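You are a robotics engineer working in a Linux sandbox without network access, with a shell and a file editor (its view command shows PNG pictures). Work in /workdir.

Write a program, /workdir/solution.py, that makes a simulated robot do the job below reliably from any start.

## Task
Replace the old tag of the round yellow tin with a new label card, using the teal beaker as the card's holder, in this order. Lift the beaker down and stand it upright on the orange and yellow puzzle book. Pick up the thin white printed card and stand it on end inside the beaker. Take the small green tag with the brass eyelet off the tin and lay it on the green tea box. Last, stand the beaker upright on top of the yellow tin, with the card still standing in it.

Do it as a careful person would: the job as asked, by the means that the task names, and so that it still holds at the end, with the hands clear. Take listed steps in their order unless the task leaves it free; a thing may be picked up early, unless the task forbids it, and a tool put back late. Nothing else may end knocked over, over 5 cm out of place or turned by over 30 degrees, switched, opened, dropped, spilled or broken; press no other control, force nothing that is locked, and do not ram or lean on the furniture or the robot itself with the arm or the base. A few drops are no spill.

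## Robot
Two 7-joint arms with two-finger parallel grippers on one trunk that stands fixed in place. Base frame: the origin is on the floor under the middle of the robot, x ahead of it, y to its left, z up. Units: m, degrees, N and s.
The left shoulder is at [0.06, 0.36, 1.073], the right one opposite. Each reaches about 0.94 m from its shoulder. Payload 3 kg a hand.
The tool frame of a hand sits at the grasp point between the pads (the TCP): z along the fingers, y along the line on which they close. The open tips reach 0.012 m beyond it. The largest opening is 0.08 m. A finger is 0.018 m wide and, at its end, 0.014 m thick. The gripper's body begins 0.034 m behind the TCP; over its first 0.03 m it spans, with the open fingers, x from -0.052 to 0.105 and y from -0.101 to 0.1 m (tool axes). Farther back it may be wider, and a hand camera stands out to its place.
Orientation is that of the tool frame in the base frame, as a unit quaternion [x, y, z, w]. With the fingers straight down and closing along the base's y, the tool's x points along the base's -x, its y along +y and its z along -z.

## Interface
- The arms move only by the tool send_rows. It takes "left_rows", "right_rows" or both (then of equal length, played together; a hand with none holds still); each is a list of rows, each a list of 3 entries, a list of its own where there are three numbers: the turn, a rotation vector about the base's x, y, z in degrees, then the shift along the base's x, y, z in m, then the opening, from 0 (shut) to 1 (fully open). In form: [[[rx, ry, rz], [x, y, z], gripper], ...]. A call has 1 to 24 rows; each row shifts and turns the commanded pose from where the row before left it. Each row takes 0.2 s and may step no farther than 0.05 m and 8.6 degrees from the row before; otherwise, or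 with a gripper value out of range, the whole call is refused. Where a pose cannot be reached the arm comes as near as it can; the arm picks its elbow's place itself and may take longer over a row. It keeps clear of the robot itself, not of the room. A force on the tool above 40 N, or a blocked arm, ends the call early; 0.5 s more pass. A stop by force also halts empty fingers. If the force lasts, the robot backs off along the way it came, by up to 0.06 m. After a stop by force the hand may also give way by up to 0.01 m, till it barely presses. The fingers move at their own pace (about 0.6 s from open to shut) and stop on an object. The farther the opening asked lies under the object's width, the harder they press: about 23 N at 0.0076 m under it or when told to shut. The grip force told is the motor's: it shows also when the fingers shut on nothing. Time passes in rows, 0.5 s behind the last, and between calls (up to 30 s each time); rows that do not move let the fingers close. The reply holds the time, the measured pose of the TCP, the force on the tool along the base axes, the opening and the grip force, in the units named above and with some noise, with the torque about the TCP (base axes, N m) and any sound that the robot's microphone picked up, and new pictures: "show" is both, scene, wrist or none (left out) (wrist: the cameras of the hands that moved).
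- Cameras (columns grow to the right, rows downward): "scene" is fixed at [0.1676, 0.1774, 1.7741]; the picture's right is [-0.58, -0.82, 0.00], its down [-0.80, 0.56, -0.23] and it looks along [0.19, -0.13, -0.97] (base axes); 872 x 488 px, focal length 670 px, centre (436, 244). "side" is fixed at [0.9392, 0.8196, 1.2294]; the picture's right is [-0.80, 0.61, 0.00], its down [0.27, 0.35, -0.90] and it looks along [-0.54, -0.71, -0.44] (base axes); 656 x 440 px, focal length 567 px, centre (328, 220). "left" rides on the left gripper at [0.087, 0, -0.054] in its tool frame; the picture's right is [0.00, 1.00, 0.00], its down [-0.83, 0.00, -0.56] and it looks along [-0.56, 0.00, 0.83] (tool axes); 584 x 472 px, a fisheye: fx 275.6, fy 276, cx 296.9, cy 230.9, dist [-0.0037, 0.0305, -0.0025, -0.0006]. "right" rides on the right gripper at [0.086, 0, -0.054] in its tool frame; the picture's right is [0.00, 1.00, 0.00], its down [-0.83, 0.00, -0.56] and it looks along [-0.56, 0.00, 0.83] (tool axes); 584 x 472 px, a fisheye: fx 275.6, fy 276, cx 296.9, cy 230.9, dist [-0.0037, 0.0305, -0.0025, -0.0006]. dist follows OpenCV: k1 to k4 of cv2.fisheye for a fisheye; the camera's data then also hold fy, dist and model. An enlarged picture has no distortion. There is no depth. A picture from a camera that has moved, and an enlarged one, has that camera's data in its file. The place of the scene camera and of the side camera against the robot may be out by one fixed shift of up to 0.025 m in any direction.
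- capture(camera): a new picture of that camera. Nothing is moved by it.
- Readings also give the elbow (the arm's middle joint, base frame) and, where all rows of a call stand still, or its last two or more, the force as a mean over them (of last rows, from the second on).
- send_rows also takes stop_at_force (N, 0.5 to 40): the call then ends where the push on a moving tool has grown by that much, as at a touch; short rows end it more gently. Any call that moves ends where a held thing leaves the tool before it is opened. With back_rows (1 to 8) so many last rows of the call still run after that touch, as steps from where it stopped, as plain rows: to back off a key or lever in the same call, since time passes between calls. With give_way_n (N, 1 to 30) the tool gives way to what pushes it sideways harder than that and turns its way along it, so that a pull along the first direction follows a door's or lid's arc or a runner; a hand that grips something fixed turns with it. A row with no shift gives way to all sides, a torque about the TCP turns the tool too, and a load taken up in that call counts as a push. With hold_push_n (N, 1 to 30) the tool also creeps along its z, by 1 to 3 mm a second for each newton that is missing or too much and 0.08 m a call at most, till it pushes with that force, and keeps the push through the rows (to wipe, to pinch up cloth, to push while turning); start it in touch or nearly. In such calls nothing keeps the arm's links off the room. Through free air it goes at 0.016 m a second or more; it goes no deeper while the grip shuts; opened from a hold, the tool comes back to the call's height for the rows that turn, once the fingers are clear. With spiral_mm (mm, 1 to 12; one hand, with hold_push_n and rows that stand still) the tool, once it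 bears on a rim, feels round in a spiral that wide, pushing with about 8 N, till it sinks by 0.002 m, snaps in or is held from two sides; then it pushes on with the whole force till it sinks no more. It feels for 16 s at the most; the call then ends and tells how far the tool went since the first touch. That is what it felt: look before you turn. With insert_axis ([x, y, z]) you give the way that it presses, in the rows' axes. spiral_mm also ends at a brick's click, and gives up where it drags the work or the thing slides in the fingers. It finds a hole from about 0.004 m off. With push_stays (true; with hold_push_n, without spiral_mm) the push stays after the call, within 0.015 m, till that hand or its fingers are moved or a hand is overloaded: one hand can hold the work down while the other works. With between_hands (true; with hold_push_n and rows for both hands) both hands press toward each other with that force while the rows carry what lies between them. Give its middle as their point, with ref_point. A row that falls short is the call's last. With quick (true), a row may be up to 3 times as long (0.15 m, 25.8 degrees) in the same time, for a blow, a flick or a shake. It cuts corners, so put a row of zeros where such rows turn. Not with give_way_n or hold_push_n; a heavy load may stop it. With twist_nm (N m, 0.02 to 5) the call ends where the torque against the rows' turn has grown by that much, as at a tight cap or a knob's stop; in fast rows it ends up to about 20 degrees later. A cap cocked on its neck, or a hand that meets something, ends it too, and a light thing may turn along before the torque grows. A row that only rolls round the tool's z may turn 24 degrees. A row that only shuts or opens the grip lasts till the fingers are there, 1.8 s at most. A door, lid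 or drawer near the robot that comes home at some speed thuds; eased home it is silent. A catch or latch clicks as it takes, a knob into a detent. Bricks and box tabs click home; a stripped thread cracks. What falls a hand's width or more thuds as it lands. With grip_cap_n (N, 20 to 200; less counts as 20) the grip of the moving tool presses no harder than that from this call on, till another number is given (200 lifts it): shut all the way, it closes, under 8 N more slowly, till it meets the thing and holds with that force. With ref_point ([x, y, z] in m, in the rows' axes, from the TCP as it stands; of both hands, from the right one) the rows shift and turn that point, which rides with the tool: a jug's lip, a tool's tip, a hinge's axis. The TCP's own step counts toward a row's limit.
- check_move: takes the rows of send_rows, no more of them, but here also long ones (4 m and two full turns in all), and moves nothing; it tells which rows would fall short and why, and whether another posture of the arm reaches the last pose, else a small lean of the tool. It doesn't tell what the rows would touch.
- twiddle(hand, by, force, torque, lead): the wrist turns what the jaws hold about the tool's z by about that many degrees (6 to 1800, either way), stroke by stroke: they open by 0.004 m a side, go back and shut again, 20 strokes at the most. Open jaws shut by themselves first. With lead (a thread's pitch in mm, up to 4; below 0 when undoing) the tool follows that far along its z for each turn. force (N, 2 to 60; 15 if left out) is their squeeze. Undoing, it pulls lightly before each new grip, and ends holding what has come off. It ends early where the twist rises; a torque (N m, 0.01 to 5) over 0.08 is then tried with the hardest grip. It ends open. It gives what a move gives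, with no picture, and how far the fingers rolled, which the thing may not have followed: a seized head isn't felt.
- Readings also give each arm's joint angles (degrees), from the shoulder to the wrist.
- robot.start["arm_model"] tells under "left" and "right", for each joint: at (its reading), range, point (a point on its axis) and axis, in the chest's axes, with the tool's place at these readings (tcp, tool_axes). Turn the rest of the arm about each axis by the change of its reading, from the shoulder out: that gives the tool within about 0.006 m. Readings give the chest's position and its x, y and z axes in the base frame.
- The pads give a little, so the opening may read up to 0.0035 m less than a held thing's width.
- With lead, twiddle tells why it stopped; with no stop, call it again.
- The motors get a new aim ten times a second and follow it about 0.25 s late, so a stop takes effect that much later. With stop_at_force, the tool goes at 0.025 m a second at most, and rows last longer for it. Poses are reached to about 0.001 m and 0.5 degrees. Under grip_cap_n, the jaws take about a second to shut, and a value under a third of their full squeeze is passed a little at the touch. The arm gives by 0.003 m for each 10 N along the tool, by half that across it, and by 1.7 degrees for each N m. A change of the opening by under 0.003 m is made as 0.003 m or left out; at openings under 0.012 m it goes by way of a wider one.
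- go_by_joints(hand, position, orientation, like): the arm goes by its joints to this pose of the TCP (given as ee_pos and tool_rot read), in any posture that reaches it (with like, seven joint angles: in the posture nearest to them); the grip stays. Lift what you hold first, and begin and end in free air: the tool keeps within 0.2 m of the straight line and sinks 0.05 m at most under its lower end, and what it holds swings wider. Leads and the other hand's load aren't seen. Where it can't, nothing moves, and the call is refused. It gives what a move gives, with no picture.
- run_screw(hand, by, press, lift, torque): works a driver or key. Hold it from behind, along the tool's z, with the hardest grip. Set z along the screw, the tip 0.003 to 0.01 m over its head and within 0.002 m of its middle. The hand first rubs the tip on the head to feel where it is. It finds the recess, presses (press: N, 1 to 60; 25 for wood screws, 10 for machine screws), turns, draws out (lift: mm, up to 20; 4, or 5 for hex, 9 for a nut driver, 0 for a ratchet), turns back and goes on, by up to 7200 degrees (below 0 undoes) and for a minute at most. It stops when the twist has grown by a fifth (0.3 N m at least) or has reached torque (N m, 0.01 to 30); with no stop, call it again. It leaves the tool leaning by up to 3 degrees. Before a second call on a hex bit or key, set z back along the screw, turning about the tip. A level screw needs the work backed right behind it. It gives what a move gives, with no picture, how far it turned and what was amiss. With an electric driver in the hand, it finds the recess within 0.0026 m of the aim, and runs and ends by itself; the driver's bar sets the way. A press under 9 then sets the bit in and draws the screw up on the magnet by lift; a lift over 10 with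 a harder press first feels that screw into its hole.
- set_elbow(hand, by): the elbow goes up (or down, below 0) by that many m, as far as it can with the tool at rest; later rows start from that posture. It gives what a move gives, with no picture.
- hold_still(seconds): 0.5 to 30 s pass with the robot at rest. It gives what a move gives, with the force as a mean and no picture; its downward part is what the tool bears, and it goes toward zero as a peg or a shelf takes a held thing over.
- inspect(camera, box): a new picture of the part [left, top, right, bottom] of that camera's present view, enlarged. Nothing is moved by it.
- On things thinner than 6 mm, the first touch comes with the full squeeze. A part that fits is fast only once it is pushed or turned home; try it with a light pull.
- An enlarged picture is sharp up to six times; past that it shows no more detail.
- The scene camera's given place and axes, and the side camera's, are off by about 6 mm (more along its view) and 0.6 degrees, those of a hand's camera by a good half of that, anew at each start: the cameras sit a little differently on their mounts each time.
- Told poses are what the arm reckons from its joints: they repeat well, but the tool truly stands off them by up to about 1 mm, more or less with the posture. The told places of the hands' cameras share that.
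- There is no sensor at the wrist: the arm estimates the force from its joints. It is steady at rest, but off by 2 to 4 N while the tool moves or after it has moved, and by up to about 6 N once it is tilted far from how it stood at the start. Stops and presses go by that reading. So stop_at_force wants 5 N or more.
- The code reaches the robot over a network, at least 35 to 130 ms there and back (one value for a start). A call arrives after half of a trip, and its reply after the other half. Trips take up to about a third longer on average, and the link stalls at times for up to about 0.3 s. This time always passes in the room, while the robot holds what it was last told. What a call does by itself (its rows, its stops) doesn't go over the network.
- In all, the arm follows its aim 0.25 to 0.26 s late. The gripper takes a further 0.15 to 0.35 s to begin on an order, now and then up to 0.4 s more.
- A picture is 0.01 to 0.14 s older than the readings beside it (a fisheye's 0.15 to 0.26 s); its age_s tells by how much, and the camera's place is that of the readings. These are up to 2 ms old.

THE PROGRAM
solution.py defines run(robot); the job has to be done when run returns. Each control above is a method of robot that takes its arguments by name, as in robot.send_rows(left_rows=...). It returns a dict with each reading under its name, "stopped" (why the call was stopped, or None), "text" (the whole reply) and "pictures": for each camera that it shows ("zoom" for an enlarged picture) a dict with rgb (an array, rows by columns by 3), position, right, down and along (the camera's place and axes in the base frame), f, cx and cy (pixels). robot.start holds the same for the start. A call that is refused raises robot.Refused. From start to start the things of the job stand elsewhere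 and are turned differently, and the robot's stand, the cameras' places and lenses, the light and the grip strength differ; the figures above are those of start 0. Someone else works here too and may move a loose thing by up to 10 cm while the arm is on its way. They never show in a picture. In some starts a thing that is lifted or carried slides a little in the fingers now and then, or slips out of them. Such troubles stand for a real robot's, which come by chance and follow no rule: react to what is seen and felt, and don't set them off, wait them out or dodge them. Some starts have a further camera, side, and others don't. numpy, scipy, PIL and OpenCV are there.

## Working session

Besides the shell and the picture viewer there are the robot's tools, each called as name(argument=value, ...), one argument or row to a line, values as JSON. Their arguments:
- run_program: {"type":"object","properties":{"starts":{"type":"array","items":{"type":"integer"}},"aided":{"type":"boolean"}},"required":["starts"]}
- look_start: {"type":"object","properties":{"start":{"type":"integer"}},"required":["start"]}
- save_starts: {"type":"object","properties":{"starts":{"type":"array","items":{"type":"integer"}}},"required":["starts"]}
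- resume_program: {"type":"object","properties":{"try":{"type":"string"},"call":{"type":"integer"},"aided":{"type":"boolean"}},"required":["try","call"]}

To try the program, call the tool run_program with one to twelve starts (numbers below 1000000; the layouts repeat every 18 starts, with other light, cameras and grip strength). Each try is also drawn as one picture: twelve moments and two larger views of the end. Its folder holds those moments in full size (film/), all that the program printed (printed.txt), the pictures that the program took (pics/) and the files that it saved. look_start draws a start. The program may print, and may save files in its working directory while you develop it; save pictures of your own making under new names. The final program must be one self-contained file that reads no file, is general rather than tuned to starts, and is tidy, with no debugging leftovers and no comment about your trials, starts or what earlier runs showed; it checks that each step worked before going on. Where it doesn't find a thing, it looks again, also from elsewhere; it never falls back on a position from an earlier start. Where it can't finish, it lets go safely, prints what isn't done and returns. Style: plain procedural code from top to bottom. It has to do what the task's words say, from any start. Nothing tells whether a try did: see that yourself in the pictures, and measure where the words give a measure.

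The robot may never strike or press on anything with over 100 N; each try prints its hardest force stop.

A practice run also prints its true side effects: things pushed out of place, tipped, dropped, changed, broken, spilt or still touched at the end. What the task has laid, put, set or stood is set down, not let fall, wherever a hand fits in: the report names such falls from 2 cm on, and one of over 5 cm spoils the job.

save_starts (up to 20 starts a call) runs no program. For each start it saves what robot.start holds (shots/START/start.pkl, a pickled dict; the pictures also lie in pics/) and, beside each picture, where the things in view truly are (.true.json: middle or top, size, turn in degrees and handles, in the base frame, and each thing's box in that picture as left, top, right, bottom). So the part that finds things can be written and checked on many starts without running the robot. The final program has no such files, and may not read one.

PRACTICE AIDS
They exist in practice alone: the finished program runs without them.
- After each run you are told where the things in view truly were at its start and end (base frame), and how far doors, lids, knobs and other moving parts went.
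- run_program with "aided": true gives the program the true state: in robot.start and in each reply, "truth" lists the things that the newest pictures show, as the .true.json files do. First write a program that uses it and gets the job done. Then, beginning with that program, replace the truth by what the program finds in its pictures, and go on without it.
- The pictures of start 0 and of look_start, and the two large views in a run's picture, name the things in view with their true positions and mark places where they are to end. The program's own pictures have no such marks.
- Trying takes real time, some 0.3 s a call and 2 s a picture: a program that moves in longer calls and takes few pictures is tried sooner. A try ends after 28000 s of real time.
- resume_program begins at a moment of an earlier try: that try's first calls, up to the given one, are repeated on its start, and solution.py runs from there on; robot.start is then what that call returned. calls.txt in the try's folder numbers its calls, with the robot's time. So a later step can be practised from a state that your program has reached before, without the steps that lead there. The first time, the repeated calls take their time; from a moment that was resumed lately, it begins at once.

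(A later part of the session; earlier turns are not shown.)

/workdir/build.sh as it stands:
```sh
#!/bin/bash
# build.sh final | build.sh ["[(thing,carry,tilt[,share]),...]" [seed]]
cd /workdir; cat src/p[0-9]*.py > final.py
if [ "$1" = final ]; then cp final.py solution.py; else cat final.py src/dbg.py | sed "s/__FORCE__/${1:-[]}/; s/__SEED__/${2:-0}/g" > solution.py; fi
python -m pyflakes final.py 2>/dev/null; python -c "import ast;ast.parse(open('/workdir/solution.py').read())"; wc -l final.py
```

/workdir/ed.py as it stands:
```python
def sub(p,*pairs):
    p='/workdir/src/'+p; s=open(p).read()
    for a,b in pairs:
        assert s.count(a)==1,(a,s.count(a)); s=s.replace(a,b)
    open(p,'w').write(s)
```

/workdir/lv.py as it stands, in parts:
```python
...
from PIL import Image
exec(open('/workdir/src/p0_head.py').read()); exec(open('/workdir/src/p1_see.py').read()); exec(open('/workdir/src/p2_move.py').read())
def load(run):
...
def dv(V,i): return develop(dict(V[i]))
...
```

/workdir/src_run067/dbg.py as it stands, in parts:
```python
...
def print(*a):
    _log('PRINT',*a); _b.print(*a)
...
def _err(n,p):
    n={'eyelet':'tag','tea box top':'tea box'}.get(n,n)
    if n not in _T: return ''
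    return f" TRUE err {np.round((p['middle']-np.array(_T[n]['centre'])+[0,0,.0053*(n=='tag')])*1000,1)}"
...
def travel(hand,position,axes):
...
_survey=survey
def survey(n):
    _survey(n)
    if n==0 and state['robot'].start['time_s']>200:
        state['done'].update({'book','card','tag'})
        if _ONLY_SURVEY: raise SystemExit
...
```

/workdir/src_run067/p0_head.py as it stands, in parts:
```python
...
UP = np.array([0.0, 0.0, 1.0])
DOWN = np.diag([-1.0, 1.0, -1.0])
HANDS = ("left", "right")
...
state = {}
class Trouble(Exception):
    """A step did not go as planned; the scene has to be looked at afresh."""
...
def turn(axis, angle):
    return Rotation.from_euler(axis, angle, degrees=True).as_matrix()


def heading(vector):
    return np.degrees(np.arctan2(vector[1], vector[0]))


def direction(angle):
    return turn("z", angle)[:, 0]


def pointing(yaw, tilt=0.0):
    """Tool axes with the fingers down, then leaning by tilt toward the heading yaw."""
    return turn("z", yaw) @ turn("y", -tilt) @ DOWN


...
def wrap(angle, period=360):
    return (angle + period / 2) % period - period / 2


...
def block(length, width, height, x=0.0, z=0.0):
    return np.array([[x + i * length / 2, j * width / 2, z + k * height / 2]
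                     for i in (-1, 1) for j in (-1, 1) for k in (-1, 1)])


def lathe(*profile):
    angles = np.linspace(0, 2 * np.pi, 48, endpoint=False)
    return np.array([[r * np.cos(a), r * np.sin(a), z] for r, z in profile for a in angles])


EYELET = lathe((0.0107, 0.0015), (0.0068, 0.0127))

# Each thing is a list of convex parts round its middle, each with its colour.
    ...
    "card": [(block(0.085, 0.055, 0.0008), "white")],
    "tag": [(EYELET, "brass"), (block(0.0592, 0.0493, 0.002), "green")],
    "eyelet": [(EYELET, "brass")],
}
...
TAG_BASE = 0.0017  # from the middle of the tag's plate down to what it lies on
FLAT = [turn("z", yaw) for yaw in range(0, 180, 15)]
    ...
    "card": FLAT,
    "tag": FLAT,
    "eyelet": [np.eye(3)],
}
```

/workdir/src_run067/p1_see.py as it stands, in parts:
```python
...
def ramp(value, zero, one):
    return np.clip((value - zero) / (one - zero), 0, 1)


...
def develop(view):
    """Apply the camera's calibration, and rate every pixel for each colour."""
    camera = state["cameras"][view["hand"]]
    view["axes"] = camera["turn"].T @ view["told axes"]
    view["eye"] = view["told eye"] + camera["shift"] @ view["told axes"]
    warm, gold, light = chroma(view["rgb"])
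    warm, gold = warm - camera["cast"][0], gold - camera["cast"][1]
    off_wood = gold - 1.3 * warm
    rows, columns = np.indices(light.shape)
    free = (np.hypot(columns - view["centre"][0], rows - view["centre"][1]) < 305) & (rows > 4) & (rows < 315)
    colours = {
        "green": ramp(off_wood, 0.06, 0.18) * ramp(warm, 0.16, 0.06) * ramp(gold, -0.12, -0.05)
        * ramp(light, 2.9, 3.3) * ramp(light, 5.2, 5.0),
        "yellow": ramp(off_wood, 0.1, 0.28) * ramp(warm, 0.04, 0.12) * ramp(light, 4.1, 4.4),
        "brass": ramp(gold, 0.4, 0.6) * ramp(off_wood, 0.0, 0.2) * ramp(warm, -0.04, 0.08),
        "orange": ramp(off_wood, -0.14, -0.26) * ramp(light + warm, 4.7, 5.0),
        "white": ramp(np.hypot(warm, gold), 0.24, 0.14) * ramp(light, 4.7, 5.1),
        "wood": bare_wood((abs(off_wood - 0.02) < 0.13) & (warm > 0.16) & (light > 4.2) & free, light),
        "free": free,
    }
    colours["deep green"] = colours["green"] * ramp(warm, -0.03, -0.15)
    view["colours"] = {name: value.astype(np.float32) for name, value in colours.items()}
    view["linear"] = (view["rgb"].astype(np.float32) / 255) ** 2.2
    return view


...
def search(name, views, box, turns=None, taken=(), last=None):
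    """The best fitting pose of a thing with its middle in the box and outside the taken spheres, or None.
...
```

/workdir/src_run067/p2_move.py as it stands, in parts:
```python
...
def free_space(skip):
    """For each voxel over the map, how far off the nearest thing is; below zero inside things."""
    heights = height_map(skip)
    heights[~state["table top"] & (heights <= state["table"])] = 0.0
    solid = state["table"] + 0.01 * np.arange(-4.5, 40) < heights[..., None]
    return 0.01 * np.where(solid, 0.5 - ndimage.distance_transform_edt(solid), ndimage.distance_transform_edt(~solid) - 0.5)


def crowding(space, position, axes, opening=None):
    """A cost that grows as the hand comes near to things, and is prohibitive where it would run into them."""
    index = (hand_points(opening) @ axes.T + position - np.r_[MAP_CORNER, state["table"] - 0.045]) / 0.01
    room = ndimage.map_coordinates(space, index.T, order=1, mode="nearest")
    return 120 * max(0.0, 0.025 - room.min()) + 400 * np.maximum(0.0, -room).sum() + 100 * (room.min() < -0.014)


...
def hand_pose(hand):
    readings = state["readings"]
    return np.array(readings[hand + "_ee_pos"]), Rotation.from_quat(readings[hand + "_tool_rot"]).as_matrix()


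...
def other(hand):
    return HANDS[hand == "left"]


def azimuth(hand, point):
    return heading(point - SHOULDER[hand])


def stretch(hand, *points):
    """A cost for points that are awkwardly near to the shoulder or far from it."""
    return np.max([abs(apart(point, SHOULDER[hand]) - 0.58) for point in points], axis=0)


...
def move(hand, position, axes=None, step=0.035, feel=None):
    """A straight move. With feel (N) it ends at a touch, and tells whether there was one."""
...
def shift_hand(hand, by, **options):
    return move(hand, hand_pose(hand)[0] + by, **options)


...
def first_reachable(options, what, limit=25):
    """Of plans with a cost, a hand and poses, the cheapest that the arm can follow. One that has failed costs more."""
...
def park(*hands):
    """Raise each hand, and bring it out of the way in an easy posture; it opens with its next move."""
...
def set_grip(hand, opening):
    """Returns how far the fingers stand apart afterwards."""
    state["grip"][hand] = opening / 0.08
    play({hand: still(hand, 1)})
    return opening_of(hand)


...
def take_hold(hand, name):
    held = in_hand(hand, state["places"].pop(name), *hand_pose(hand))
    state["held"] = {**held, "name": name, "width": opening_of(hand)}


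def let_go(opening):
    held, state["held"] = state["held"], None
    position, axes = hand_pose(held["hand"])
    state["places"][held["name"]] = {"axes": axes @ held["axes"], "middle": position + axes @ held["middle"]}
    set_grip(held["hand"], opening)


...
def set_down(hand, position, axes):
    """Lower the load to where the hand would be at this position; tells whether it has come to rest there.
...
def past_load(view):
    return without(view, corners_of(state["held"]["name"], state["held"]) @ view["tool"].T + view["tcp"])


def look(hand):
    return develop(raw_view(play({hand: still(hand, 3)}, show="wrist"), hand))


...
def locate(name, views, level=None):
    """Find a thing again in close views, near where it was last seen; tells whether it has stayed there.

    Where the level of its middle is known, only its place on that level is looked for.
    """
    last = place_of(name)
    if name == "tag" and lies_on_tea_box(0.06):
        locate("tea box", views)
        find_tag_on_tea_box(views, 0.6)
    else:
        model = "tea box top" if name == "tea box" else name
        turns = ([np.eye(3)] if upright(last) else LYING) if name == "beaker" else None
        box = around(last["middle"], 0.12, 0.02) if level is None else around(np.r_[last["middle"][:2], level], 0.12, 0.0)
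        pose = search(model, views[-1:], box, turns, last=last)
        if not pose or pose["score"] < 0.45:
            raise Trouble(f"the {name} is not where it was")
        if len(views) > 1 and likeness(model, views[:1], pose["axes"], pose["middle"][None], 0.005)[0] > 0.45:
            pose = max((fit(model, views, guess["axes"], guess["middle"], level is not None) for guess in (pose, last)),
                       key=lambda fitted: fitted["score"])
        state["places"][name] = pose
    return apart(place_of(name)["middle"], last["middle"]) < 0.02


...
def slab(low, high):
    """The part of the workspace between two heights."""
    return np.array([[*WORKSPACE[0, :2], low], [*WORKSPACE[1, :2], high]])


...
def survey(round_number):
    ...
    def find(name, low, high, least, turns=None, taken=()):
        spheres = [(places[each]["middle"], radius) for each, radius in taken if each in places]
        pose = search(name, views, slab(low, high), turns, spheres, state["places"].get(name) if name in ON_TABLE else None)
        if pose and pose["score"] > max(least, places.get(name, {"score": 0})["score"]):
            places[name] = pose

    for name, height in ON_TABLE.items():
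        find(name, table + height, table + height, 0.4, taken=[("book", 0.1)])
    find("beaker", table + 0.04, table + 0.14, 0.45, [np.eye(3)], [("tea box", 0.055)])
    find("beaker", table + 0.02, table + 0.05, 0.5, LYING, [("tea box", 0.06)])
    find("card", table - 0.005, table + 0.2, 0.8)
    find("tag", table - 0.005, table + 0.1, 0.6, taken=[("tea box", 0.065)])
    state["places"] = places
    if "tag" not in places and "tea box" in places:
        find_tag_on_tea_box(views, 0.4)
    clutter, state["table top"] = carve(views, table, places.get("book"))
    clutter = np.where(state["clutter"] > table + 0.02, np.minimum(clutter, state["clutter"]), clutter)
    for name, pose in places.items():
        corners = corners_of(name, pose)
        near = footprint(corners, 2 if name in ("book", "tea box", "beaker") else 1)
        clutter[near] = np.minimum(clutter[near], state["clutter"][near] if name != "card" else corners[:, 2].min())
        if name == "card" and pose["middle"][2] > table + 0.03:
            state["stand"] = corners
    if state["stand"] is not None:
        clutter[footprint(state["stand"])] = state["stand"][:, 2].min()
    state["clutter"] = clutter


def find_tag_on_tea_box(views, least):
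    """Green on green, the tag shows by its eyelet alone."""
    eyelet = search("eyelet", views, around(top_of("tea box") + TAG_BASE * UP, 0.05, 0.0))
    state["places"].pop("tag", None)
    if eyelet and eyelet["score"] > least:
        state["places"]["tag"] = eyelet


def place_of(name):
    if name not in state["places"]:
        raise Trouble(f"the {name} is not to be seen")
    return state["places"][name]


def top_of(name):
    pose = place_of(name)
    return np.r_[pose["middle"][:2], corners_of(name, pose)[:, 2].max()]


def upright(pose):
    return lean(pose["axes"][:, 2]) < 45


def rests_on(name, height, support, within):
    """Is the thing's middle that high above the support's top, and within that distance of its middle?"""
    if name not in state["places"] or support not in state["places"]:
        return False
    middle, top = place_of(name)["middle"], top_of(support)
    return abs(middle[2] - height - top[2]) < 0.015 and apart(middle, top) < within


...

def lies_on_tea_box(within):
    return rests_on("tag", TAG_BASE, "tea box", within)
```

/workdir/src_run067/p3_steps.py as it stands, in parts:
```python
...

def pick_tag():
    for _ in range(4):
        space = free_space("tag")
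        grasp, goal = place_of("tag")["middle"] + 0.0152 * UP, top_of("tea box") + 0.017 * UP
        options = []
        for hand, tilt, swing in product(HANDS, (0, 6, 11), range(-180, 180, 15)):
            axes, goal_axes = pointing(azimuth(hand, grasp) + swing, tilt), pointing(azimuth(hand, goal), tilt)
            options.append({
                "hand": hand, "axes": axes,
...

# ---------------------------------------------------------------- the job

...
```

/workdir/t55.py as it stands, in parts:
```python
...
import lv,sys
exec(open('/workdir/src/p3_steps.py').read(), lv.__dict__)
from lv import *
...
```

```bash
cd /workdir && python - <<'E'
from ed import sub
sub('p0_head.py',
('''EYELET = lathe((0.0107, 0.0015), (0.0068, 0.0127))
''','''EYELET_HEIGHT = 0.0127
EYELET = lathe((0.0107, 0.0015), (0.0068, EYELET_HEIGHT))
PLATE = block(0.0592, 0.0493, 0.002)
'''),
('''    "tag": [(EYELET, "brass"), (block(0.0592, 0.0493, 0.002), "green")],
''','''    "tag": [(EYELET, "brass"), (PLATE, "green")],
    "tag's back": [(PLATE, "dull green")],
'''),
('''    "tag": FLAT,
''','''    "tag": FLAT,
    "tag's back": [flat @ DOWN for flat in FLAT],
'''))
sub('p1_see.py',
('''    colours["deep green"] = colours["green"] * ramp(warm, -0.03, -0.15)
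''','''    colours["deep green"] = colours["green"] * ramp(warm, -0.03, -0.15)
    colours["dull green"] = colours["green"] * ramp(warm, 0.0, -0.08) * ramp(warm, -0.3, -0.24)
'''))
sub('p2_move.py',
('''    if name == "tag" and lies_on_tea_box(0.06):
        locate("tea box", views)''','''    if name == "tag" and upright(last) and lies_on_tea_box(0.06):
        locate("tea box", views)'''),
('''        model = "tea box top" if name == "tea box" else name
''','''        model = {"tea box": "tea box top", "tag": "tag" if upright(last) else "tag's back"}.get(name, name)
'''),
('''        find_tag_on_tea_box(views, 0.4)
    clutter,''','''        find_tag_on_tea_box(views, 0.4)
    if "tag" not in places and "tag" not in state["done"]:
        find("tag's back", table + 0.005, table + 0.1, 0.55, taken=[("beaker", 0.05)])
        if "tag's back" in places:
            places["tag"] = places.pop("tag's back")
    clutter,'''),
('''def lies_on_tea_box(within):
    return rests_on("tag", TAG_BASE, "tea box", within)''','''def tag_height(axes):
    """How high the middle of the tag's plate is above what it lies on."""
    return TAG_BASE if axes[2, 2] > 0 else EYELET_HEIGHT


def lies_on_tea_box(within):
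    return "tag" in state["places"] and rests_on("tag", tag_height(place_of("tag")["axes"]), "tea box", within)'''))
s=open('src/p3_steps.py').read()
a=s.index('def pick_tag():'); b=s.index('# ---------------------------------------------------------------- the job')
new='''def tag_grasp(yaw, tilt):
    """The hand's pose on the eyelet, or on two edges of a tag that has fallen on its eyelet, and the way out from there."""
    tag = place_of("tag")
    if upright(tag):
        return tag["middle"] + 0.0152 * UP, pointing(yaw, tilt), UP
    axes = pointing(yaw + wrap(heading(tag["axes"][:, 0]) - yaw, 90), tilt)
    return tag["middle"] + 0.0045 * UP, axes, -axes[:, 2]


def plan_tag_move():
    tag, space, options = place_of("tag"), free_space("tag"), []
    tilts, swing_step = ((0, 6, 11), 15) if upright(tag) else ((0, 11, -12, -24, -36), 90)
    goal = top_of("tea box") + 0.017 * UP
    for hand, tilt, swing in product(HANDS, tilts, range(-180, 180, swing_step)):
        grip = azimuth(hand, tag["middle"]) + swing, tilt
        (grasp, axes, out), goal_axes = tag_grasp(*grip), pointing(azimuth(hand, goal), tilt)
        options.append({
            "hand": hand, "grip": grip,
            "poses": [(grasp + 0.13 * out, axes), (grasp, axes),
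                      (goal + 0.08 * UP, goal_axes), (goal - 0.01 * UP, goal_axes)],
            "cost": abs(tilt) / 10 + abs(swing) / 60 + crowding(space, grasp, axes) + stretch(hand, grasp, goal)})
    return first_reachable(options, "tag")


def pick_tag():
    opening, narrowest, widest = (0.032, 0.008, 0.018) if upright(place_of("tag")) else (0.074, 0.044, 0.063)
    for _ in range(4):
        plan = plan_tag_move()
        hand, views = plan["hand"], []
        park(other(hand))
        set_grip(hand, opening)
        for back, go in ((0.13, travel), (0.035, move)):
            grasp, axes, out = tag_grasp(*plan["grip"])
            go(hand, grasp + back * out, axes)
            views.append(look(hand))
            if not locate("tag", views):
                break
        else:
            break
    else:
        raise Trouble("the tag does not stay where it is")
    grasp, axes, out = tag_grasp(*plan["grip"])
    move(hand, grasp + (0.014 if upright(place_of("tag")) else 0.03) * out, axes)
    if move(hand, grasp, axes, step=0.002, feel=6) and hand_pose(hand)[0][2] > grasp[2] + 0.004:
        raise Trouble("the hand met something on its way down to the tag")
    if not narrowest < set_grip(hand, 0) < widest:
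        raise Trouble("the fingers did not close on the tag")
    take_hold(hand, "tag")


def pose_to_lay_tag():
    """The hand's pose that has the held tag flat on the middle of the tea box, squared with it."""
    held, top = state["held"], top_of("tea box")
    axes = held["from"][1]
    axes = turn("z", azimuth(held["hand"], top) - heading(axes[:, 1]) + 90) @ axes
    axes = turn("z", wrap(heading(place_of("tea box")["axes"][:, 0]) - heading(axes @ held["axes"][:, 0]), 90)) @ axes
    return top + (tag_height(axes @ held["axes"]) + 0.0015) * UP - axes @ held["middle"], axes


def lay_tag_on_tea_box():
    face_up = upright(place_of("tag"))
    pick_tag()
    hand = state["held"]["hand"]
    for _ in range(4):
        position, axes = pose_to_lay_tag()
        out = UP if face_up else -axes[:, 2]
        travel(hand, position + 0.05 * out + 0.02 * direction(azimuth(hand, position)), axes)
        if locate("tea box", [past_load(look(hand))]) and set_down(hand, *pose_to_lay_tag()):
            break
    else:
        raise Trouble("the tag found no footing on the tea box")
    let_go(0.03 if face_up else 0.074)
    shift_hand(hand, 0.1 * out)
    if face_up:
        find_tag_on_tea_box([look(hand)], 0.6)
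    else:
        locate("tag", [look(hand)])
    if not lies_on_tea_box(0.02):
        raise Trouble("the tag does not lie on the tea box")


'''
open('src/p3_steps.py','w').write(s[:a]+new+s[b:])
d=open('src/dbg.py').read()
d=d.replace("n={'eyelet':'tag','tea box top':'tea box'}.get(n,n)","n={'eyelet':'tag','tea box top':'tea box',\"tag's back\":'tag'}.get(n,n)")
d=d.replace("""    _survey(n)
    if n==0 and state['robot'].start['time_s']>200:""","""    _survey(n)
    if n==0 and 170<state['robot'].start['time_s']<=200: state['done'].update({'book','card'})
    if n==0 and state['robot'].start['time_s']>200:""")
open('src/dbg.py','w').write(d)
E
./build.sh; awk 'length>125' final.py; cat > t72.py <<'E'
from lv import *
import glob,os
for d in sorted(glob.glob('runs/05[25]_start*'))[::2]+glob.glob('runs/063_start*'):
    V=load(os.path.basename(d)); res=[]
    idx=[i for i,v in enumerate(V) if 'survey' in v]
    for i in (idx[0],idx[-1]):
        S=V[i]['survey']; views=[dv(V,k) for k in range(i-6,i)]; t=S['table']
        taken=[(S['places']['beaker']['middle'],0.05)] if 'beaker' in S['places'] else []
        if 'tag' in S['places']: taken.append((S['places']['tag']['middle'],0.06))
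        p=search("tag's back",views,slab(t+0.005,t+0.1),None,taken)
        res.append((round(float(p['score']),2),np.round(p['middle'],2).tolist()) if p else None)
    print(os.path.basename(d),res,flush=True)
E
timeout 550 python t72.py
```

```text
1526 final.py
052_start10 [(0.36, [0.47, 0.37, 0.7]), (0.49, [0.5, 0.37, 0.67])]
052_start12 [(0.56, [0.74, 0.15, 0.68]), (0.41, [0.49, 0.32, 0.66])]
052_start14 [(0.27, [0.47, 0.32, 0.68]), (0.47, [0.5, 0.37, 0.66])]
052_start16 [(0.64, [0.79, 0.1, 0.68]), (0.41, [0.54, 0.27, 0.63])]
052_start6 [(0.49, [0.48, 0.37, 0.66]), (0.39, [0.48, 0.36, 0.65])]
052_start8 [(0.69, [0.79, 0.1, 0.68]), (0.36, [0.54, 0.28, 0.63])]
055_start0 [(0.64, [0.74, 0.25, 0.68]), (0.5, [0.49, 0.49, 0.67])]
055_start12 [(0.56, [0.74, 0.15, 0.68]), (0.48, [0.49, 0.33, 0.64])]
055_start17 [(0.33, [0.48, 0.3, 0.65]), (0.44, [0.5, 0.37, 0.63])]
055_start27 [(0.31, [0.83, 0.22, 0.64]), (0.46, [0.55, 0.42, 0.67])]
055_start4 [(0.29, [0.78, 0.13, 0.64]), (0.41, [0.5, 0.37, 0.67])]
055_start5 [(0.7, [0.79, 0.2, 0.68]), (0.48, [0.55, 0.42, 0.67])]
063_start4 [(0.38, [0.78, 0.16, 0.65]), (0.37, [0.51, 0.38, 0.67])]
063_start7 [(0.28, [0.78, 0.1, 0.64]), (0.36, [0.51, 0.32, 0.66])]
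063_start10 [(0.36, [0.47, 0.37, 0.7]), (0.46, [0.48, 0.37, 0.67])]
063_start13 [(0.4, [0.48, 0.36, 0.65]), (0.4, [0.49, 0.38, 0.65])]
063_start1 [(0.33, [0.47, 0.35, 0.71]), (0.35, [0.51, 0.37, 0.66])]
063_start16 [(0.33, [0.84, 0.11, 0.64]), (0.38, [0.53, 0.33, 0.69])]
```

resume_program(
  try="067_start137",
  call=88,
  aided=true,
)

```text
start 137: the program ran to its end; ended at 328 s after 56 calls; force stops 0; side effects: none; picture: runs/068_start137/film.png
truly, at the start (base frame, m): picnic beaker middle [0.48, 0.345, 0.755], turned -90.0 degrees; puzzle book middle [0.373, -0.324, 0.634], turned -82.0 degrees; code card middle [0.53, 0.125, 0.76], turned -90.0 degrees; tarp tab with an open eyelet middle [0.745, 0.151, 0.687], turned -90.0 degrees; tea box middle [0.48, 0.345, 0.667], turned -90.0 degrees; mint tin middle [0.745, 0.151, 0.655], turned -90.0 degrees; fan rotor middle [0.821, -0.319, 0.996], turned to 0.0 degrees (shut 0.0, open 360.0); cordless fan middle [0.822, -0.313, 0.867], turned -98.0 degrees; speaker key middle [0.762, -0.065, 0.716], slid to -0.0 (shut 0.0, open 0.003); snack packet middle [0.456, -0.155, 0.64], turned -65.0 degrees; candles box middle [0.53, 0.125, 0.695], turned -90.0 degrees
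truly, at the end (base frame, m): picnic beaker middle [0.747, 0.149, 0.73], turned -97.0 degrees; puzzle book middle [0.373, -0.324, 0.634], turned -82.0 degrees; code card middle [0.747, 0.149, 0.746], turned -91.0 degrees; tarp tab with an open eyelet middle [0.482, 0.345, 0.712], turned 0.0 degrees; tea box middle [0.48, 0.345, 0.667], turned -90.0 degrees; mint tin middle [0.745, 0.151, 0.655], turned -90.0 degrees
truly, parts that move: fan rotor turns from 0 (shut) to 360 (open) degrees: 0 at the start, 0 to 0 on the way, 0 at the end; speaker key slides from 0 (shut) to 3 (open) mm: -0 at the start, -0 to -0 on the way, -0 at the end; fan speed key slides from 0 (shut) to 3 (open) mm: -0 at the start, -0 to -0 on the way, -0 at the end
```

```bash
cd /workdir; grep -E "search tag|locate|first_reach|set_grip|set_down|STOP|PRINT|search eyelet" runs/068_start137/log.txt | sed -E "s/\{'last.*//" | cut -c1-190 | head -40
```

```text
[ 206.2] search tag . . None . None  -> [ 0.3992 -0.362   0.7252] yaw 38.0 lean 0.0 s 0.31  TRUE err [-173.8 -699.    93.5] 8.4s
[ 206.2] search eyelet . .  -> None  0.0s
[ 206.2] search tag's back . . None . None  -> [0.5705 0.3367 0.6429] yaw 152.9 lean 180.0 s 0.83  TRUE err [-2.5 -0.3 11.2] 2.2s
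[ 206.2] first_reachable . tag  -> plan left cost 5.56 (np.float64(-2.612615018432641), -36)    43.8s
[ 237.2] set_grip left 0.074  -> 0.074  1.8s
[ 242.7] search tag's back . . None 
[ 242.7] locate tag .  -> True [0.573  0.3373 0.6469] yaw -28.2 lean 180.0 s 0.94 TRUE err [-0.   0.3 15.2] 0.4s
[ 245.4] search tag's back . . None 
[ 245.4] locate tag .  -> True [0.5724 0.3379 0.6453] yaw -28.2 lean 180.0 s 0.95 TRUE err [-0.6  0.9 13.6] 0.3s
[ 252.0] set_grip left 0  -> 0.0492  3.6s
[ 255.9] locate tea box .  -> True [0.4797 0.3455 0.667 ] yaw 90.0 lean 0.0 s 0.93 TRUE err [-0.3  0.5 -0. ] 0.3s
[ 262.3] set_down left [0.4794 0.3451 0.722 ] z[-0.59 -0.01 -0.81]y[-0.    1.   -0.01]  -> True  13.5s
[ 263.5] set_grip left 0.074  -> 0.0744  2.4s
[ 265.8] search tag's back . . None 
[ 265.8] locate tag .  -> True [0.4815 0.3449 0.7219] yaw -179.7 lean 180.0 s 0.79 TRUE err [-0.5 -0.1 15.2] 0.2s
[ 270.4] first_reachable . beaker 25  -> plan left cost 0.17 (0, 20) 0   0.8s
[ 271.8] set_grip left 0.08  -> 0.08  1.5s
[ 280.5] locate beaker . 0.689560645767971  -> True [ 0.3733 -0.3254  0.6896] yaw 0.1 lean 0.0 s 0.59 TRUE err [-0.7  1.6  1.6] 0.1s
[ 283.0] locate beaker . 0.689560645767971  -> True [ 0.3735 -0.3254  0.6896] yaw 1.5 lean 0.0 s 0.68 TRUE err [-0.5  1.6  1.6] 0.1s
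[ 288.6] set_grip left 0  -> 0.0676  2.6s
[ 295.9] locate tin .  -> True [0.7457 0.151  0.6549] yaw -2.3 lean 0.0 s 1.00 TRUE err [ 0.7 -0.  -0.1] 0.1s
[ 297.2] STOP call 43 stopped in row 23 (left hand): touch l
[ 302.4] set_down left [0.7451 0.1501 0.767 ] z[ 0.33 -0.1  -0.94]y[ 0.29  0.96 -0.  ]  -> True  18.8s
[ 303.3] set_grip left 0.08  -> 0.0796  2.7s
[ 305.8] locate beaker . 0.7293644412042262  -> True [0.7472 0.1498 0.7294] yaw 49.8 lean 0.0 s 0.95 TRUE err [ 0.2  0.8 -0.6] 0.1s
[ 305.8] locate tin . 0.6548629048333691  -> True [0.7469 0.1511 0.6549] yaw -0.5 lean 0.0 s 0.72 TRUE err [ 1.9  0.1 -0.1] 0.0s
[ 305.8] locate beaker . 0.7293635818822144  -> True [0.7472 0.1498 0.7294] yaw 49.5 lean 0.0 s 0.96 TRUE err [ 0.2  0.8 -0.6] 0.1s
[ 327.7] search tag . . None . None  -> [0.7201 0.1765 0.6704] yaw 139.6 lean 0.0 s 0.28  TRUE err [ 238.1 -168.5  -36.3] 6.2s
[ 327.7] search eyelet . .  -> None  0.0s
```

View /workdir/runs/068_start137/film.png

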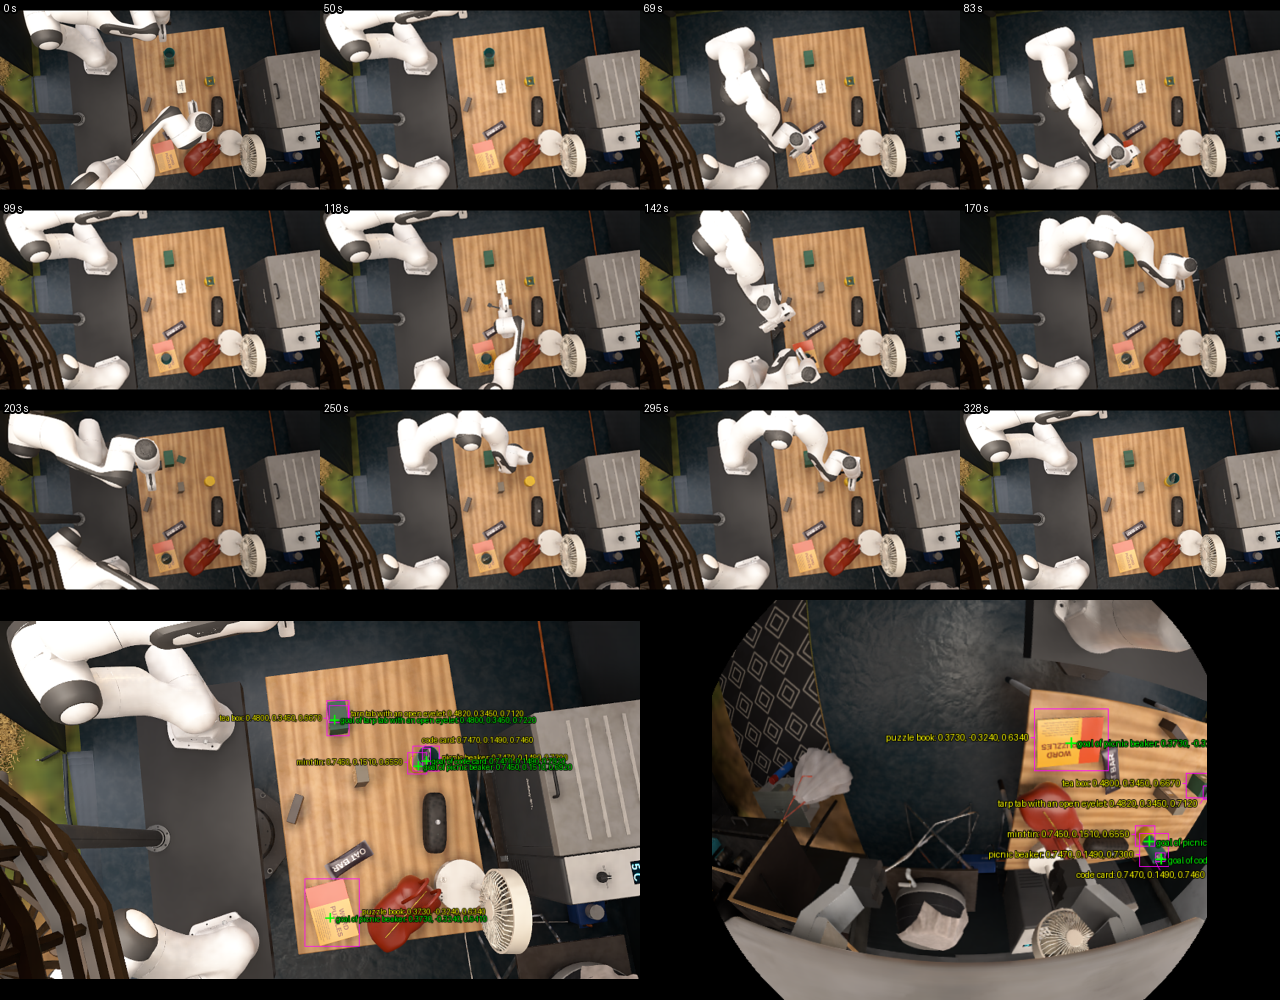

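```bash
cd /workdir && cat > t73.py <<'E'
from lv import *
V=load('068_start137'); idx=[i for i,v in enumerate(V) if 'survey' in v]; i=idx[-1]
S=V[i]['survey']; views=[dv(V,k) for k in range(i-6,i)]; t=S['table']
p=search("tag's back",views,slab(t+0.005,t+0.1),None,[(S['places']['beaker']['middle'],0.05)])
print('flipped on box, from the survey:',p['score'],p['middle'])
E
python t73.py; ./build.sh "[('tag',1,80),('tag',1,70,0.75),('tag',1,0,0.72)]" 5
```

```text
flipped on box, from the survey: 0.8271045 [0.47999541 0.3448427  0.71981544]
1526 final.py
```

run_program(
  starts=[0,2,5,7,9,12,14,16],
  aided=true,
)

```text
start 0: the program ran to its end; ended at 404 s after 172 calls; force stops 0; side effects: none; picture: runs/069_start0/film.png
truly, at the start (base frame, m): picnic beaker middle [0.48, 0.445, 0.755], turned -90.0 degrees; puzzle book middle [0.373, -0.224, 0.634], turned -82.0 degrees; code card middle [0.53, 0.225, 0.76], turned -90.0 degrees; tarp tab with an open eyelet middle [0.745, 0.251, 0.687], turned -90.0 degrees; tea box middle [0.48, 0.445, 0.667], turned -90.0 degrees; mint tin middle [0.745, 0.251, 0.655], turned -90.0 degrees; fan rotor middle [0.821, -0.219, 0.996], turned to 0.0 degrees (shut 0.0, open 360.0); cordless fan middle [0.822, -0.214, 0.867], turned -98.0 degrees; speaker key middle [0.762, 0.034, 0.716], slid to -0.0 (shut 0.0, open 0.003)
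truly, at the end (base frame, m): picnic beaker middle [0.747, 0.251, 0.73], turned -113.0 degrees; puzzle book middle [0.373, -0.224, 0.634], turned -82.0 degrees; code card middle [0.747, 0.25, 0.746], turned -168.0 degrees; tarp tab with an open eyelet middle [0.481, 0.443, 0.712], turned -180.0 degrees; tea box middle [0.48, 0.445, 0.667], turned -90.0 degrees; mint tin middle [0.745, 0.251, 0.655], turned -90.0 degrees
truly, parts that move: fan rotor turns from 0 (shut) to 360 (open) degrees: 0 at the start, 0 to 0 on the way, 0 at the end; speaker key slides from 0 (shut) to 3 (open) mm: -0 at the start, -0 to -0 on the way, -0 at the end; fan speed key slides from 0 (shut) to 3 (open) mm: -0 at the start, -0 to -0 on the way, -0 at the end
Trouble: the card is not to be seen in the beaker
Trouble: forced slip

start 2: the program ran to its end; ended at 334 s after 142 calls; force stops 0; side effects: none; picture: runs/069_start2/film.png
truly, at the start (base frame, m): picnic beaker middle [0.48, 0.345, 0.755], turned -90.0 degrees; puzzle book middle [0.373, -0.324, 0.634], turned -82.0 degrees; code card middle [0.53, 0.125, 0.76], turned -90.0 degrees; tarp tab with an open eyelet middle [0.745, 0.151, 0.687], turned -90.0 degrees; tea box middle [0.48, 0.345, 0.667], turned -90.0 degrees; mint tin middle [0.745, 0.151, 0.655], turned -90.0 degrees; fan rotor middle [0.821, -0.319, 0.996], turned to 0.0 degrees (shut 0.0, open 360.0); cordless fan middle [0.822, -0.314, 0.867], turned -98.0 degrees; speaker key middle [0.762, -0.066, 0.716], slid to -0.0 (shut 0.0, open 0.003); candles box middle [0.53, 0.125, 0.695], turned -90.0 degrees
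truly, at the end (base frame, m): picnic beaker middle [0.661, 0.163, 0.73], turned -106.0 degrees; puzzle book middle [0.373, -0.324, 0.634], turned -82.0 degrees; code card middle [0.661, 0.163, 0.735], turned -167.0 degrees; tarp tab with an open eyelet middle [0.481, 0.344, 0.712], turned 0.0 degrees; tea box middle [0.48, 0.345, 0.667], turned -90.0 degrees; mint tin middle [0.66, 0.164, 0.655], turned -90.0 degrees
truly, parts that move: fan rotor turns from 0 (shut) to 360 (open) degrees: 0 at the start, 0 to 0 on the way, 0 at the end; speaker key slides from 0 (shut) to 3 (open) mm: -0 at the start, -0 to -0 on the way, -0 at the end; fan speed key slides from 0 (shut) to 3 (open) mm: -0 at the start, -0 to -0 on the way, -0 at the end
Trouble: forced slip

start 5: the program ran to its end; ended at 330 s after 140 calls; force stops 0; side effects: none; picture: runs/069_start5/film.png
truly, at the start (base frame, m): picnic beaker middle [0.53, 0.395, 0.755], turned -90.0 degrees; puzzle book middle [0.423, -0.274, 0.634], turned -82.0 degrees; code card middle [0.58, 0.175, 0.76], turned -90.0 degrees; tarp tab with an open eyelet middle [0.795, 0.201, 0.687], turned -90.0 degrees; tea box middle [0.53, 0.395, 0.667], turned -90.0 degrees; mint tin middle [0.795, 0.201, 0.655], turned -90.0 degrees; card box middle [0.344, 0.093, 0.662], turned -115.0 degrees; snack packet middle [0.506, -0.105, 0.64], turned -65.0 degrees
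truly, at the end (base frame, m): picnic beaker middle [0.796, 0.201, 0.73], turned -107.0 degrees; puzzle book middle [0.423, -0.274, 0.634], turned -82.0 degrees; code card middle [0.795, 0.2, 0.735], turned -149.0 degrees; tarp tab with an open eyelet middle [0.529, 0.394, 0.712], turned 91.0 degrees; tea box middle [0.529, 0.395, 0.667], turned -89.0 degrees; mint tin middle [0.795, 0.201, 0.655], turned -90.0 degrees
truly, parts that move: fan rotor turns from 0 (shut) to 360 (open) degrees: 0 at the start, 0 to 0 on the way, 0 at the end; fan speed key slides from 0 (shut) to 3 (open) mm: -0 at the start, -0 to -0 on the way, -0 at the end; speaker key slides from 0 (shut) to 3 (open) mm: -0 at the start, -0 to -0 on the way, -0 at the end
Trouble: forced slip

start 7: the program ran to its end; ended at 532 s after 161 calls; force stops 0; side effects: tarp tab was dropped, not set down; picture: runs/069_start7/film.png
truly, at the start (base frame, m): picnic beaker middle [0.48, 0.295, 0.755], turned -90.0 degrees; puzzle book middle [0.373, -0.374, 0.634], turned -82.0 degrees; code card middle [0.53, 0.075, 0.76], turned -90.0 degrees; tarp tab with an open eyelet middle [0.745, 0.101, 0.687], turned -90.0 degrees; tea box middle [0.48, 0.295, 0.667], turned -90.0 degrees; mint tin middle [0.745, 0.101, 0.655], turned -90.0 degrees; fan rotor middle [0.821, -0.369, 0.996], turned to 0.0 degrees (shut 0.0, open 360.0); cordless fan middle [0.822, -0.364, 0.867], turned -98.0 degrees; speaker key middle [0.762, -0.116, 0.716], slid to -0.0 (shut 0.0, open 0.003); portable speaker middle [0.762, -0.116, 0.672], turned -98.0 degrees
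truly, at the end (base frame, m): picnic beaker middle [0.373, -0.377, 0.688], turned -148.0 degrees; puzzle book middle [0.373, -0.374, 0.634], turned -82.0 degrees; code card middle [0.371, -0.377, 0.692], turned -173.0 degrees; tarp tab with an open eyelet middle [0.548, 0.29, 0.637], turned -90.0 degrees; tea box middle [0.48, 0.295, 0.667], turned -90.0 degrees; mint tin middle [0.745, 0.101, 0.655], turned -90.0 degrees
truly, parts that move: fan rotor turns from 0 (shut) to 360 (open) degrees: 0 at the start, 0 to 0 on the way, 0 at the end; speaker key slides from 0 (shut) to 3 (open) mm: -0 at the start, -0 to -0 on the way, -0 at the end; fan speed key slides from 0 (shut) to 3 (open) mm: -0 at the start, -0 to -0 on the way, -0 at the end
Trouble: forced slip
Trouble: no hand can get at the tag
Trouble: no hand can get at the tag
Trouble: no hand can get at the tag
Trouble: no hand can get at the tag
Trouble: no hand can get at the tag
Trouble: no hand can get at the tag
Trouble: no hand can get at the tag
Trouble: no hand can get at the tag
Trouble: no hand can get at the tag
Not done: lay the tag on the tea box
Not done: stand the beaker on the tin

start 9: the program ran to its end; ended at 324 s after 142 calls; force stops 0; side effects: none; picture: runs/069_start9/film.png
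truly, at the start (base frame, m): picnic beaker middle [0.53, 0.395, 0.755], turned -90.0 degrees; puzzle book middle [0.423, -0.274, 0.634], turned -82.0 degrees; code card middle [0.58, 0.175, 0.76], turned -90.0 degrees; tarp tab with an open eyelet middle [0.795, 0.201, 0.687], turned -90.0 degrees; tea box middle [0.53, 0.395, 0.667], turned -90.0 degrees; mint tin middle [0.795, 0.201, 0.655], turned -90.0 degrees; fan rotor middle [0.871, -0.269, 0.996], turned to 0.0 degrees (shut 0.0, open 360.0); cordless fan middle [0.872, -0.263, 0.867], turned -98.0 degrees; speaker key middle [0.812, -0.015, 0.716], slid to -0.0 (shut 0.0, open 0.003); portable speaker middle [0.812, -0.015, 0.672], turned -98.0 degrees; candles box middle [0.58, 0.175, 0.695], turned -90.0 degrees; snack packet middle [0.506, -0.105, 0.64], turned -65.0 degrees
truly, at the end (base frame, m): picnic beaker middle [0.795, 0.201, 0.73], turned -107.0 degrees; puzzle book middle [0.423, -0.274, 0.634], turned -82.0 degrees; code card middle [0.795, 0.201, 0.735], turned 122.0 degrees; tarp tab with an open eyelet middle [0.532, 0.395, 0.712], turned 90.0 degrees; tea box middle [0.53, 0.395, 0.667], turned -90.0 degrees; mint tin middle [0.795, 0.201, 0.655], turned -90.0 degrees
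truly, parts that move: fan rotor turns from 0 (shut) to 360 (open) degrees: 0 at the start, 0 to 0 on the way, 0 at the end; speaker key slides from 0 (shut) to 3 (open) mm: -0 at the start, -0 to -0 on the way, -0 at the end; fan speed key slides from 0 (shut) to 3 (open) mm: -0 at the start, -0 to -0 on the way, -0 at the end
Trouble: forced slip

start 12: the program ran to its end; ended at 485 s after 206 calls; force stops 0; side effects: none; picture: runs/069_start12/film.png
truly, at the start (base frame, m): picnic beaker middle [0.48, 0.345, 0.755], turned -90.0 degrees; puzzle book middle [0.373, -0.324, 0.634], turned -82.0 degrees; code card middle [0.53, 0.125, 0.76], turned -90.0 degrees; tarp tab with an open eyelet middle [0.745, 0.151, 0.687], turned -90.0 degrees; tea box middle [0.48, 0.345, 0.667], turned -90.0 degrees; mint tin middle [0.745, 0.151, 0.655], turned -90.0 degrees
truly, at the end (base frame, m): picnic beaker middle [0.745, 0.151, 0.73], turned -105.0 degrees; puzzle book middle [0.373, -0.324, 0.634], turned -82.0 degrees; code card middle [0.745, 0.151, 0.735], turned -135.0 degrees; tarp tab with an open eyelet middle [0.48, 0.345, 0.712], turned 0.0 degrees; tea box middle [0.479, 0.345, 0.667], turned -90.0 degrees; mint tin middle [0.745, 0.151, 0.655], turned -90.0 degrees
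truly, parts that move: fan rotor turns from 0 (shut) to 360 (open) degrees: 0 at the start, 0 to 0 on the way, 0 at the end; fan speed key slides from 0 (shut) to 3 (open) mm: -0 at the start, -0 to -0 on the way, -0 at the end; speaker key slides from 0 (shut) to 3 (open) mm: -0 at the start, -0 to -0 on the way, -0 at the end
Trouble: forced slip
Trouble: the left hand cannot reach [0.501 0.343 0.777]
Trouble: the left hand cannot reach [0.5   0.343 0.777]

start 14: the program ran to its end; ended at 314 s after 142 calls; force stops 0; side effects: none; picture: runs/069_start14/film.png
truly, at the start (base frame, m): picnic beaker middle [0.48, 0.345, 0.755], turned -90.0 degrees; puzzle book middle [0.373, -0.324, 0.634], turned -82.0 degrees; code card middle [0.53, 0.125, 0.76], turned -90.0 degrees; tarp tab with an open eyelet middle [0.745, 0.151, 0.687], turned -90.0 degrees; tea box middle [0.48, 0.345, 0.667], turned -90.0 degrees; mint tin middle [0.745, 0.151, 0.655], turned -90.0 degrees; speaker key middle [0.762, -0.066, 0.716], slid to -0.0 (shut 0.0, open 0.003); candles box middle [0.53, 0.125, 0.695], turned -90.0 degrees; fan rotor middle [0.821, -0.319, 0.996], turned to 0.0 degrees (shut 0.0, open 360.0); cordless fan middle [0.822, -0.314, 0.867], turned -98.0 degrees; portable speaker middle [0.762, -0.066, 0.672], turned -98.0 degrees; snack packet middle [0.456, -0.155, 0.64], turned -65.0 degrees
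truly, at the end (base frame, m): picnic beaker middle [0.745, 0.152, 0.73], turned -104.0 degrees; puzzle book middle [0.373, -0.324, 0.634], turned -82.0 degrees; code card middle [0.744, 0.151, 0.735], turned -135.0 degrees; tarp tab with an open eyelet middle [0.416, 0.298, 0.712], turned -90.0 degrees; tea box middle [0.414, 0.298, 0.667], turned -90.0 degrees; mint tin middle [0.745, 0.151, 0.655], turned -90.0 degrees
truly, parts that move: speaker key slides from 0 (shut) to 3 (open) mm: -0 at the start, -0 to -0 on the way, -0 at the end; fan rotor turns from 0 (shut) to 360 (open) degrees: 0 at the start, 0 to 0 on the way, 0 at the end; fan speed key slides from 0 (shut) to 3 (open) mm: -0 at the start, -0 to -0 on the way, -0 at the end
Trouble: forced slip

start 16: the program ran to its end; ended at 326 s after 142 calls; force stops 0; side effects: none; picture: runs/069_start16/film.png
truly, at the start (base frame, m): picnic beaker middle [0.53, 0.295, 0.755], turned -90.0 degrees; puzzle book middle [0.423, -0.374, 0.634], turned -82.0 degrees; code card middle [0.58, 0.075, 0.76], turned -90.0 degrees; tarp tab with an open eyelet middle [0.795, 0.101, 0.687], turned -90.0 degrees; tea box middle [0.53, 0.295, 0.667], turned -90.0 degrees; mint tin middle [0.795, 0.101, 0.655], turned -90.0 degrees; candles box middle [0.58, 0.075, 0.695], turned -90.0 degrees
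truly, at the end (base frame, m): picnic beaker middle [0.796, 0.1, 0.73], turned -102.0 degrees; puzzle book middle [0.423, -0.374, 0.634], turned -82.0 degrees; code card middle [0.797, 0.098, 0.735], turned -81.0 degrees; tarp tab with an open eyelet middle [0.533, 0.296, 0.712], turned -90.0 degrees; tea box middle [0.531, 0.295, 0.667], turned -90.0 degrees; mint tin middle [0.795, 0.101, 0.655], turned -90.0 degrees
truly, parts that move: fan speed key slides from 0 (shut) to 3 (open) mm: -0 at the start, -0 to -0 on the way, -0 at the end; speaker key slides from 0 (shut) to 3 (open) mm: -0 at the start, -0 to -0 on the way, -0 at the end; fan rotor turns from 0 (shut) to 360 (open) degrees: 0 at the start, 0 to 0 on the way, 0 at the end
Trouble: forced slip
```

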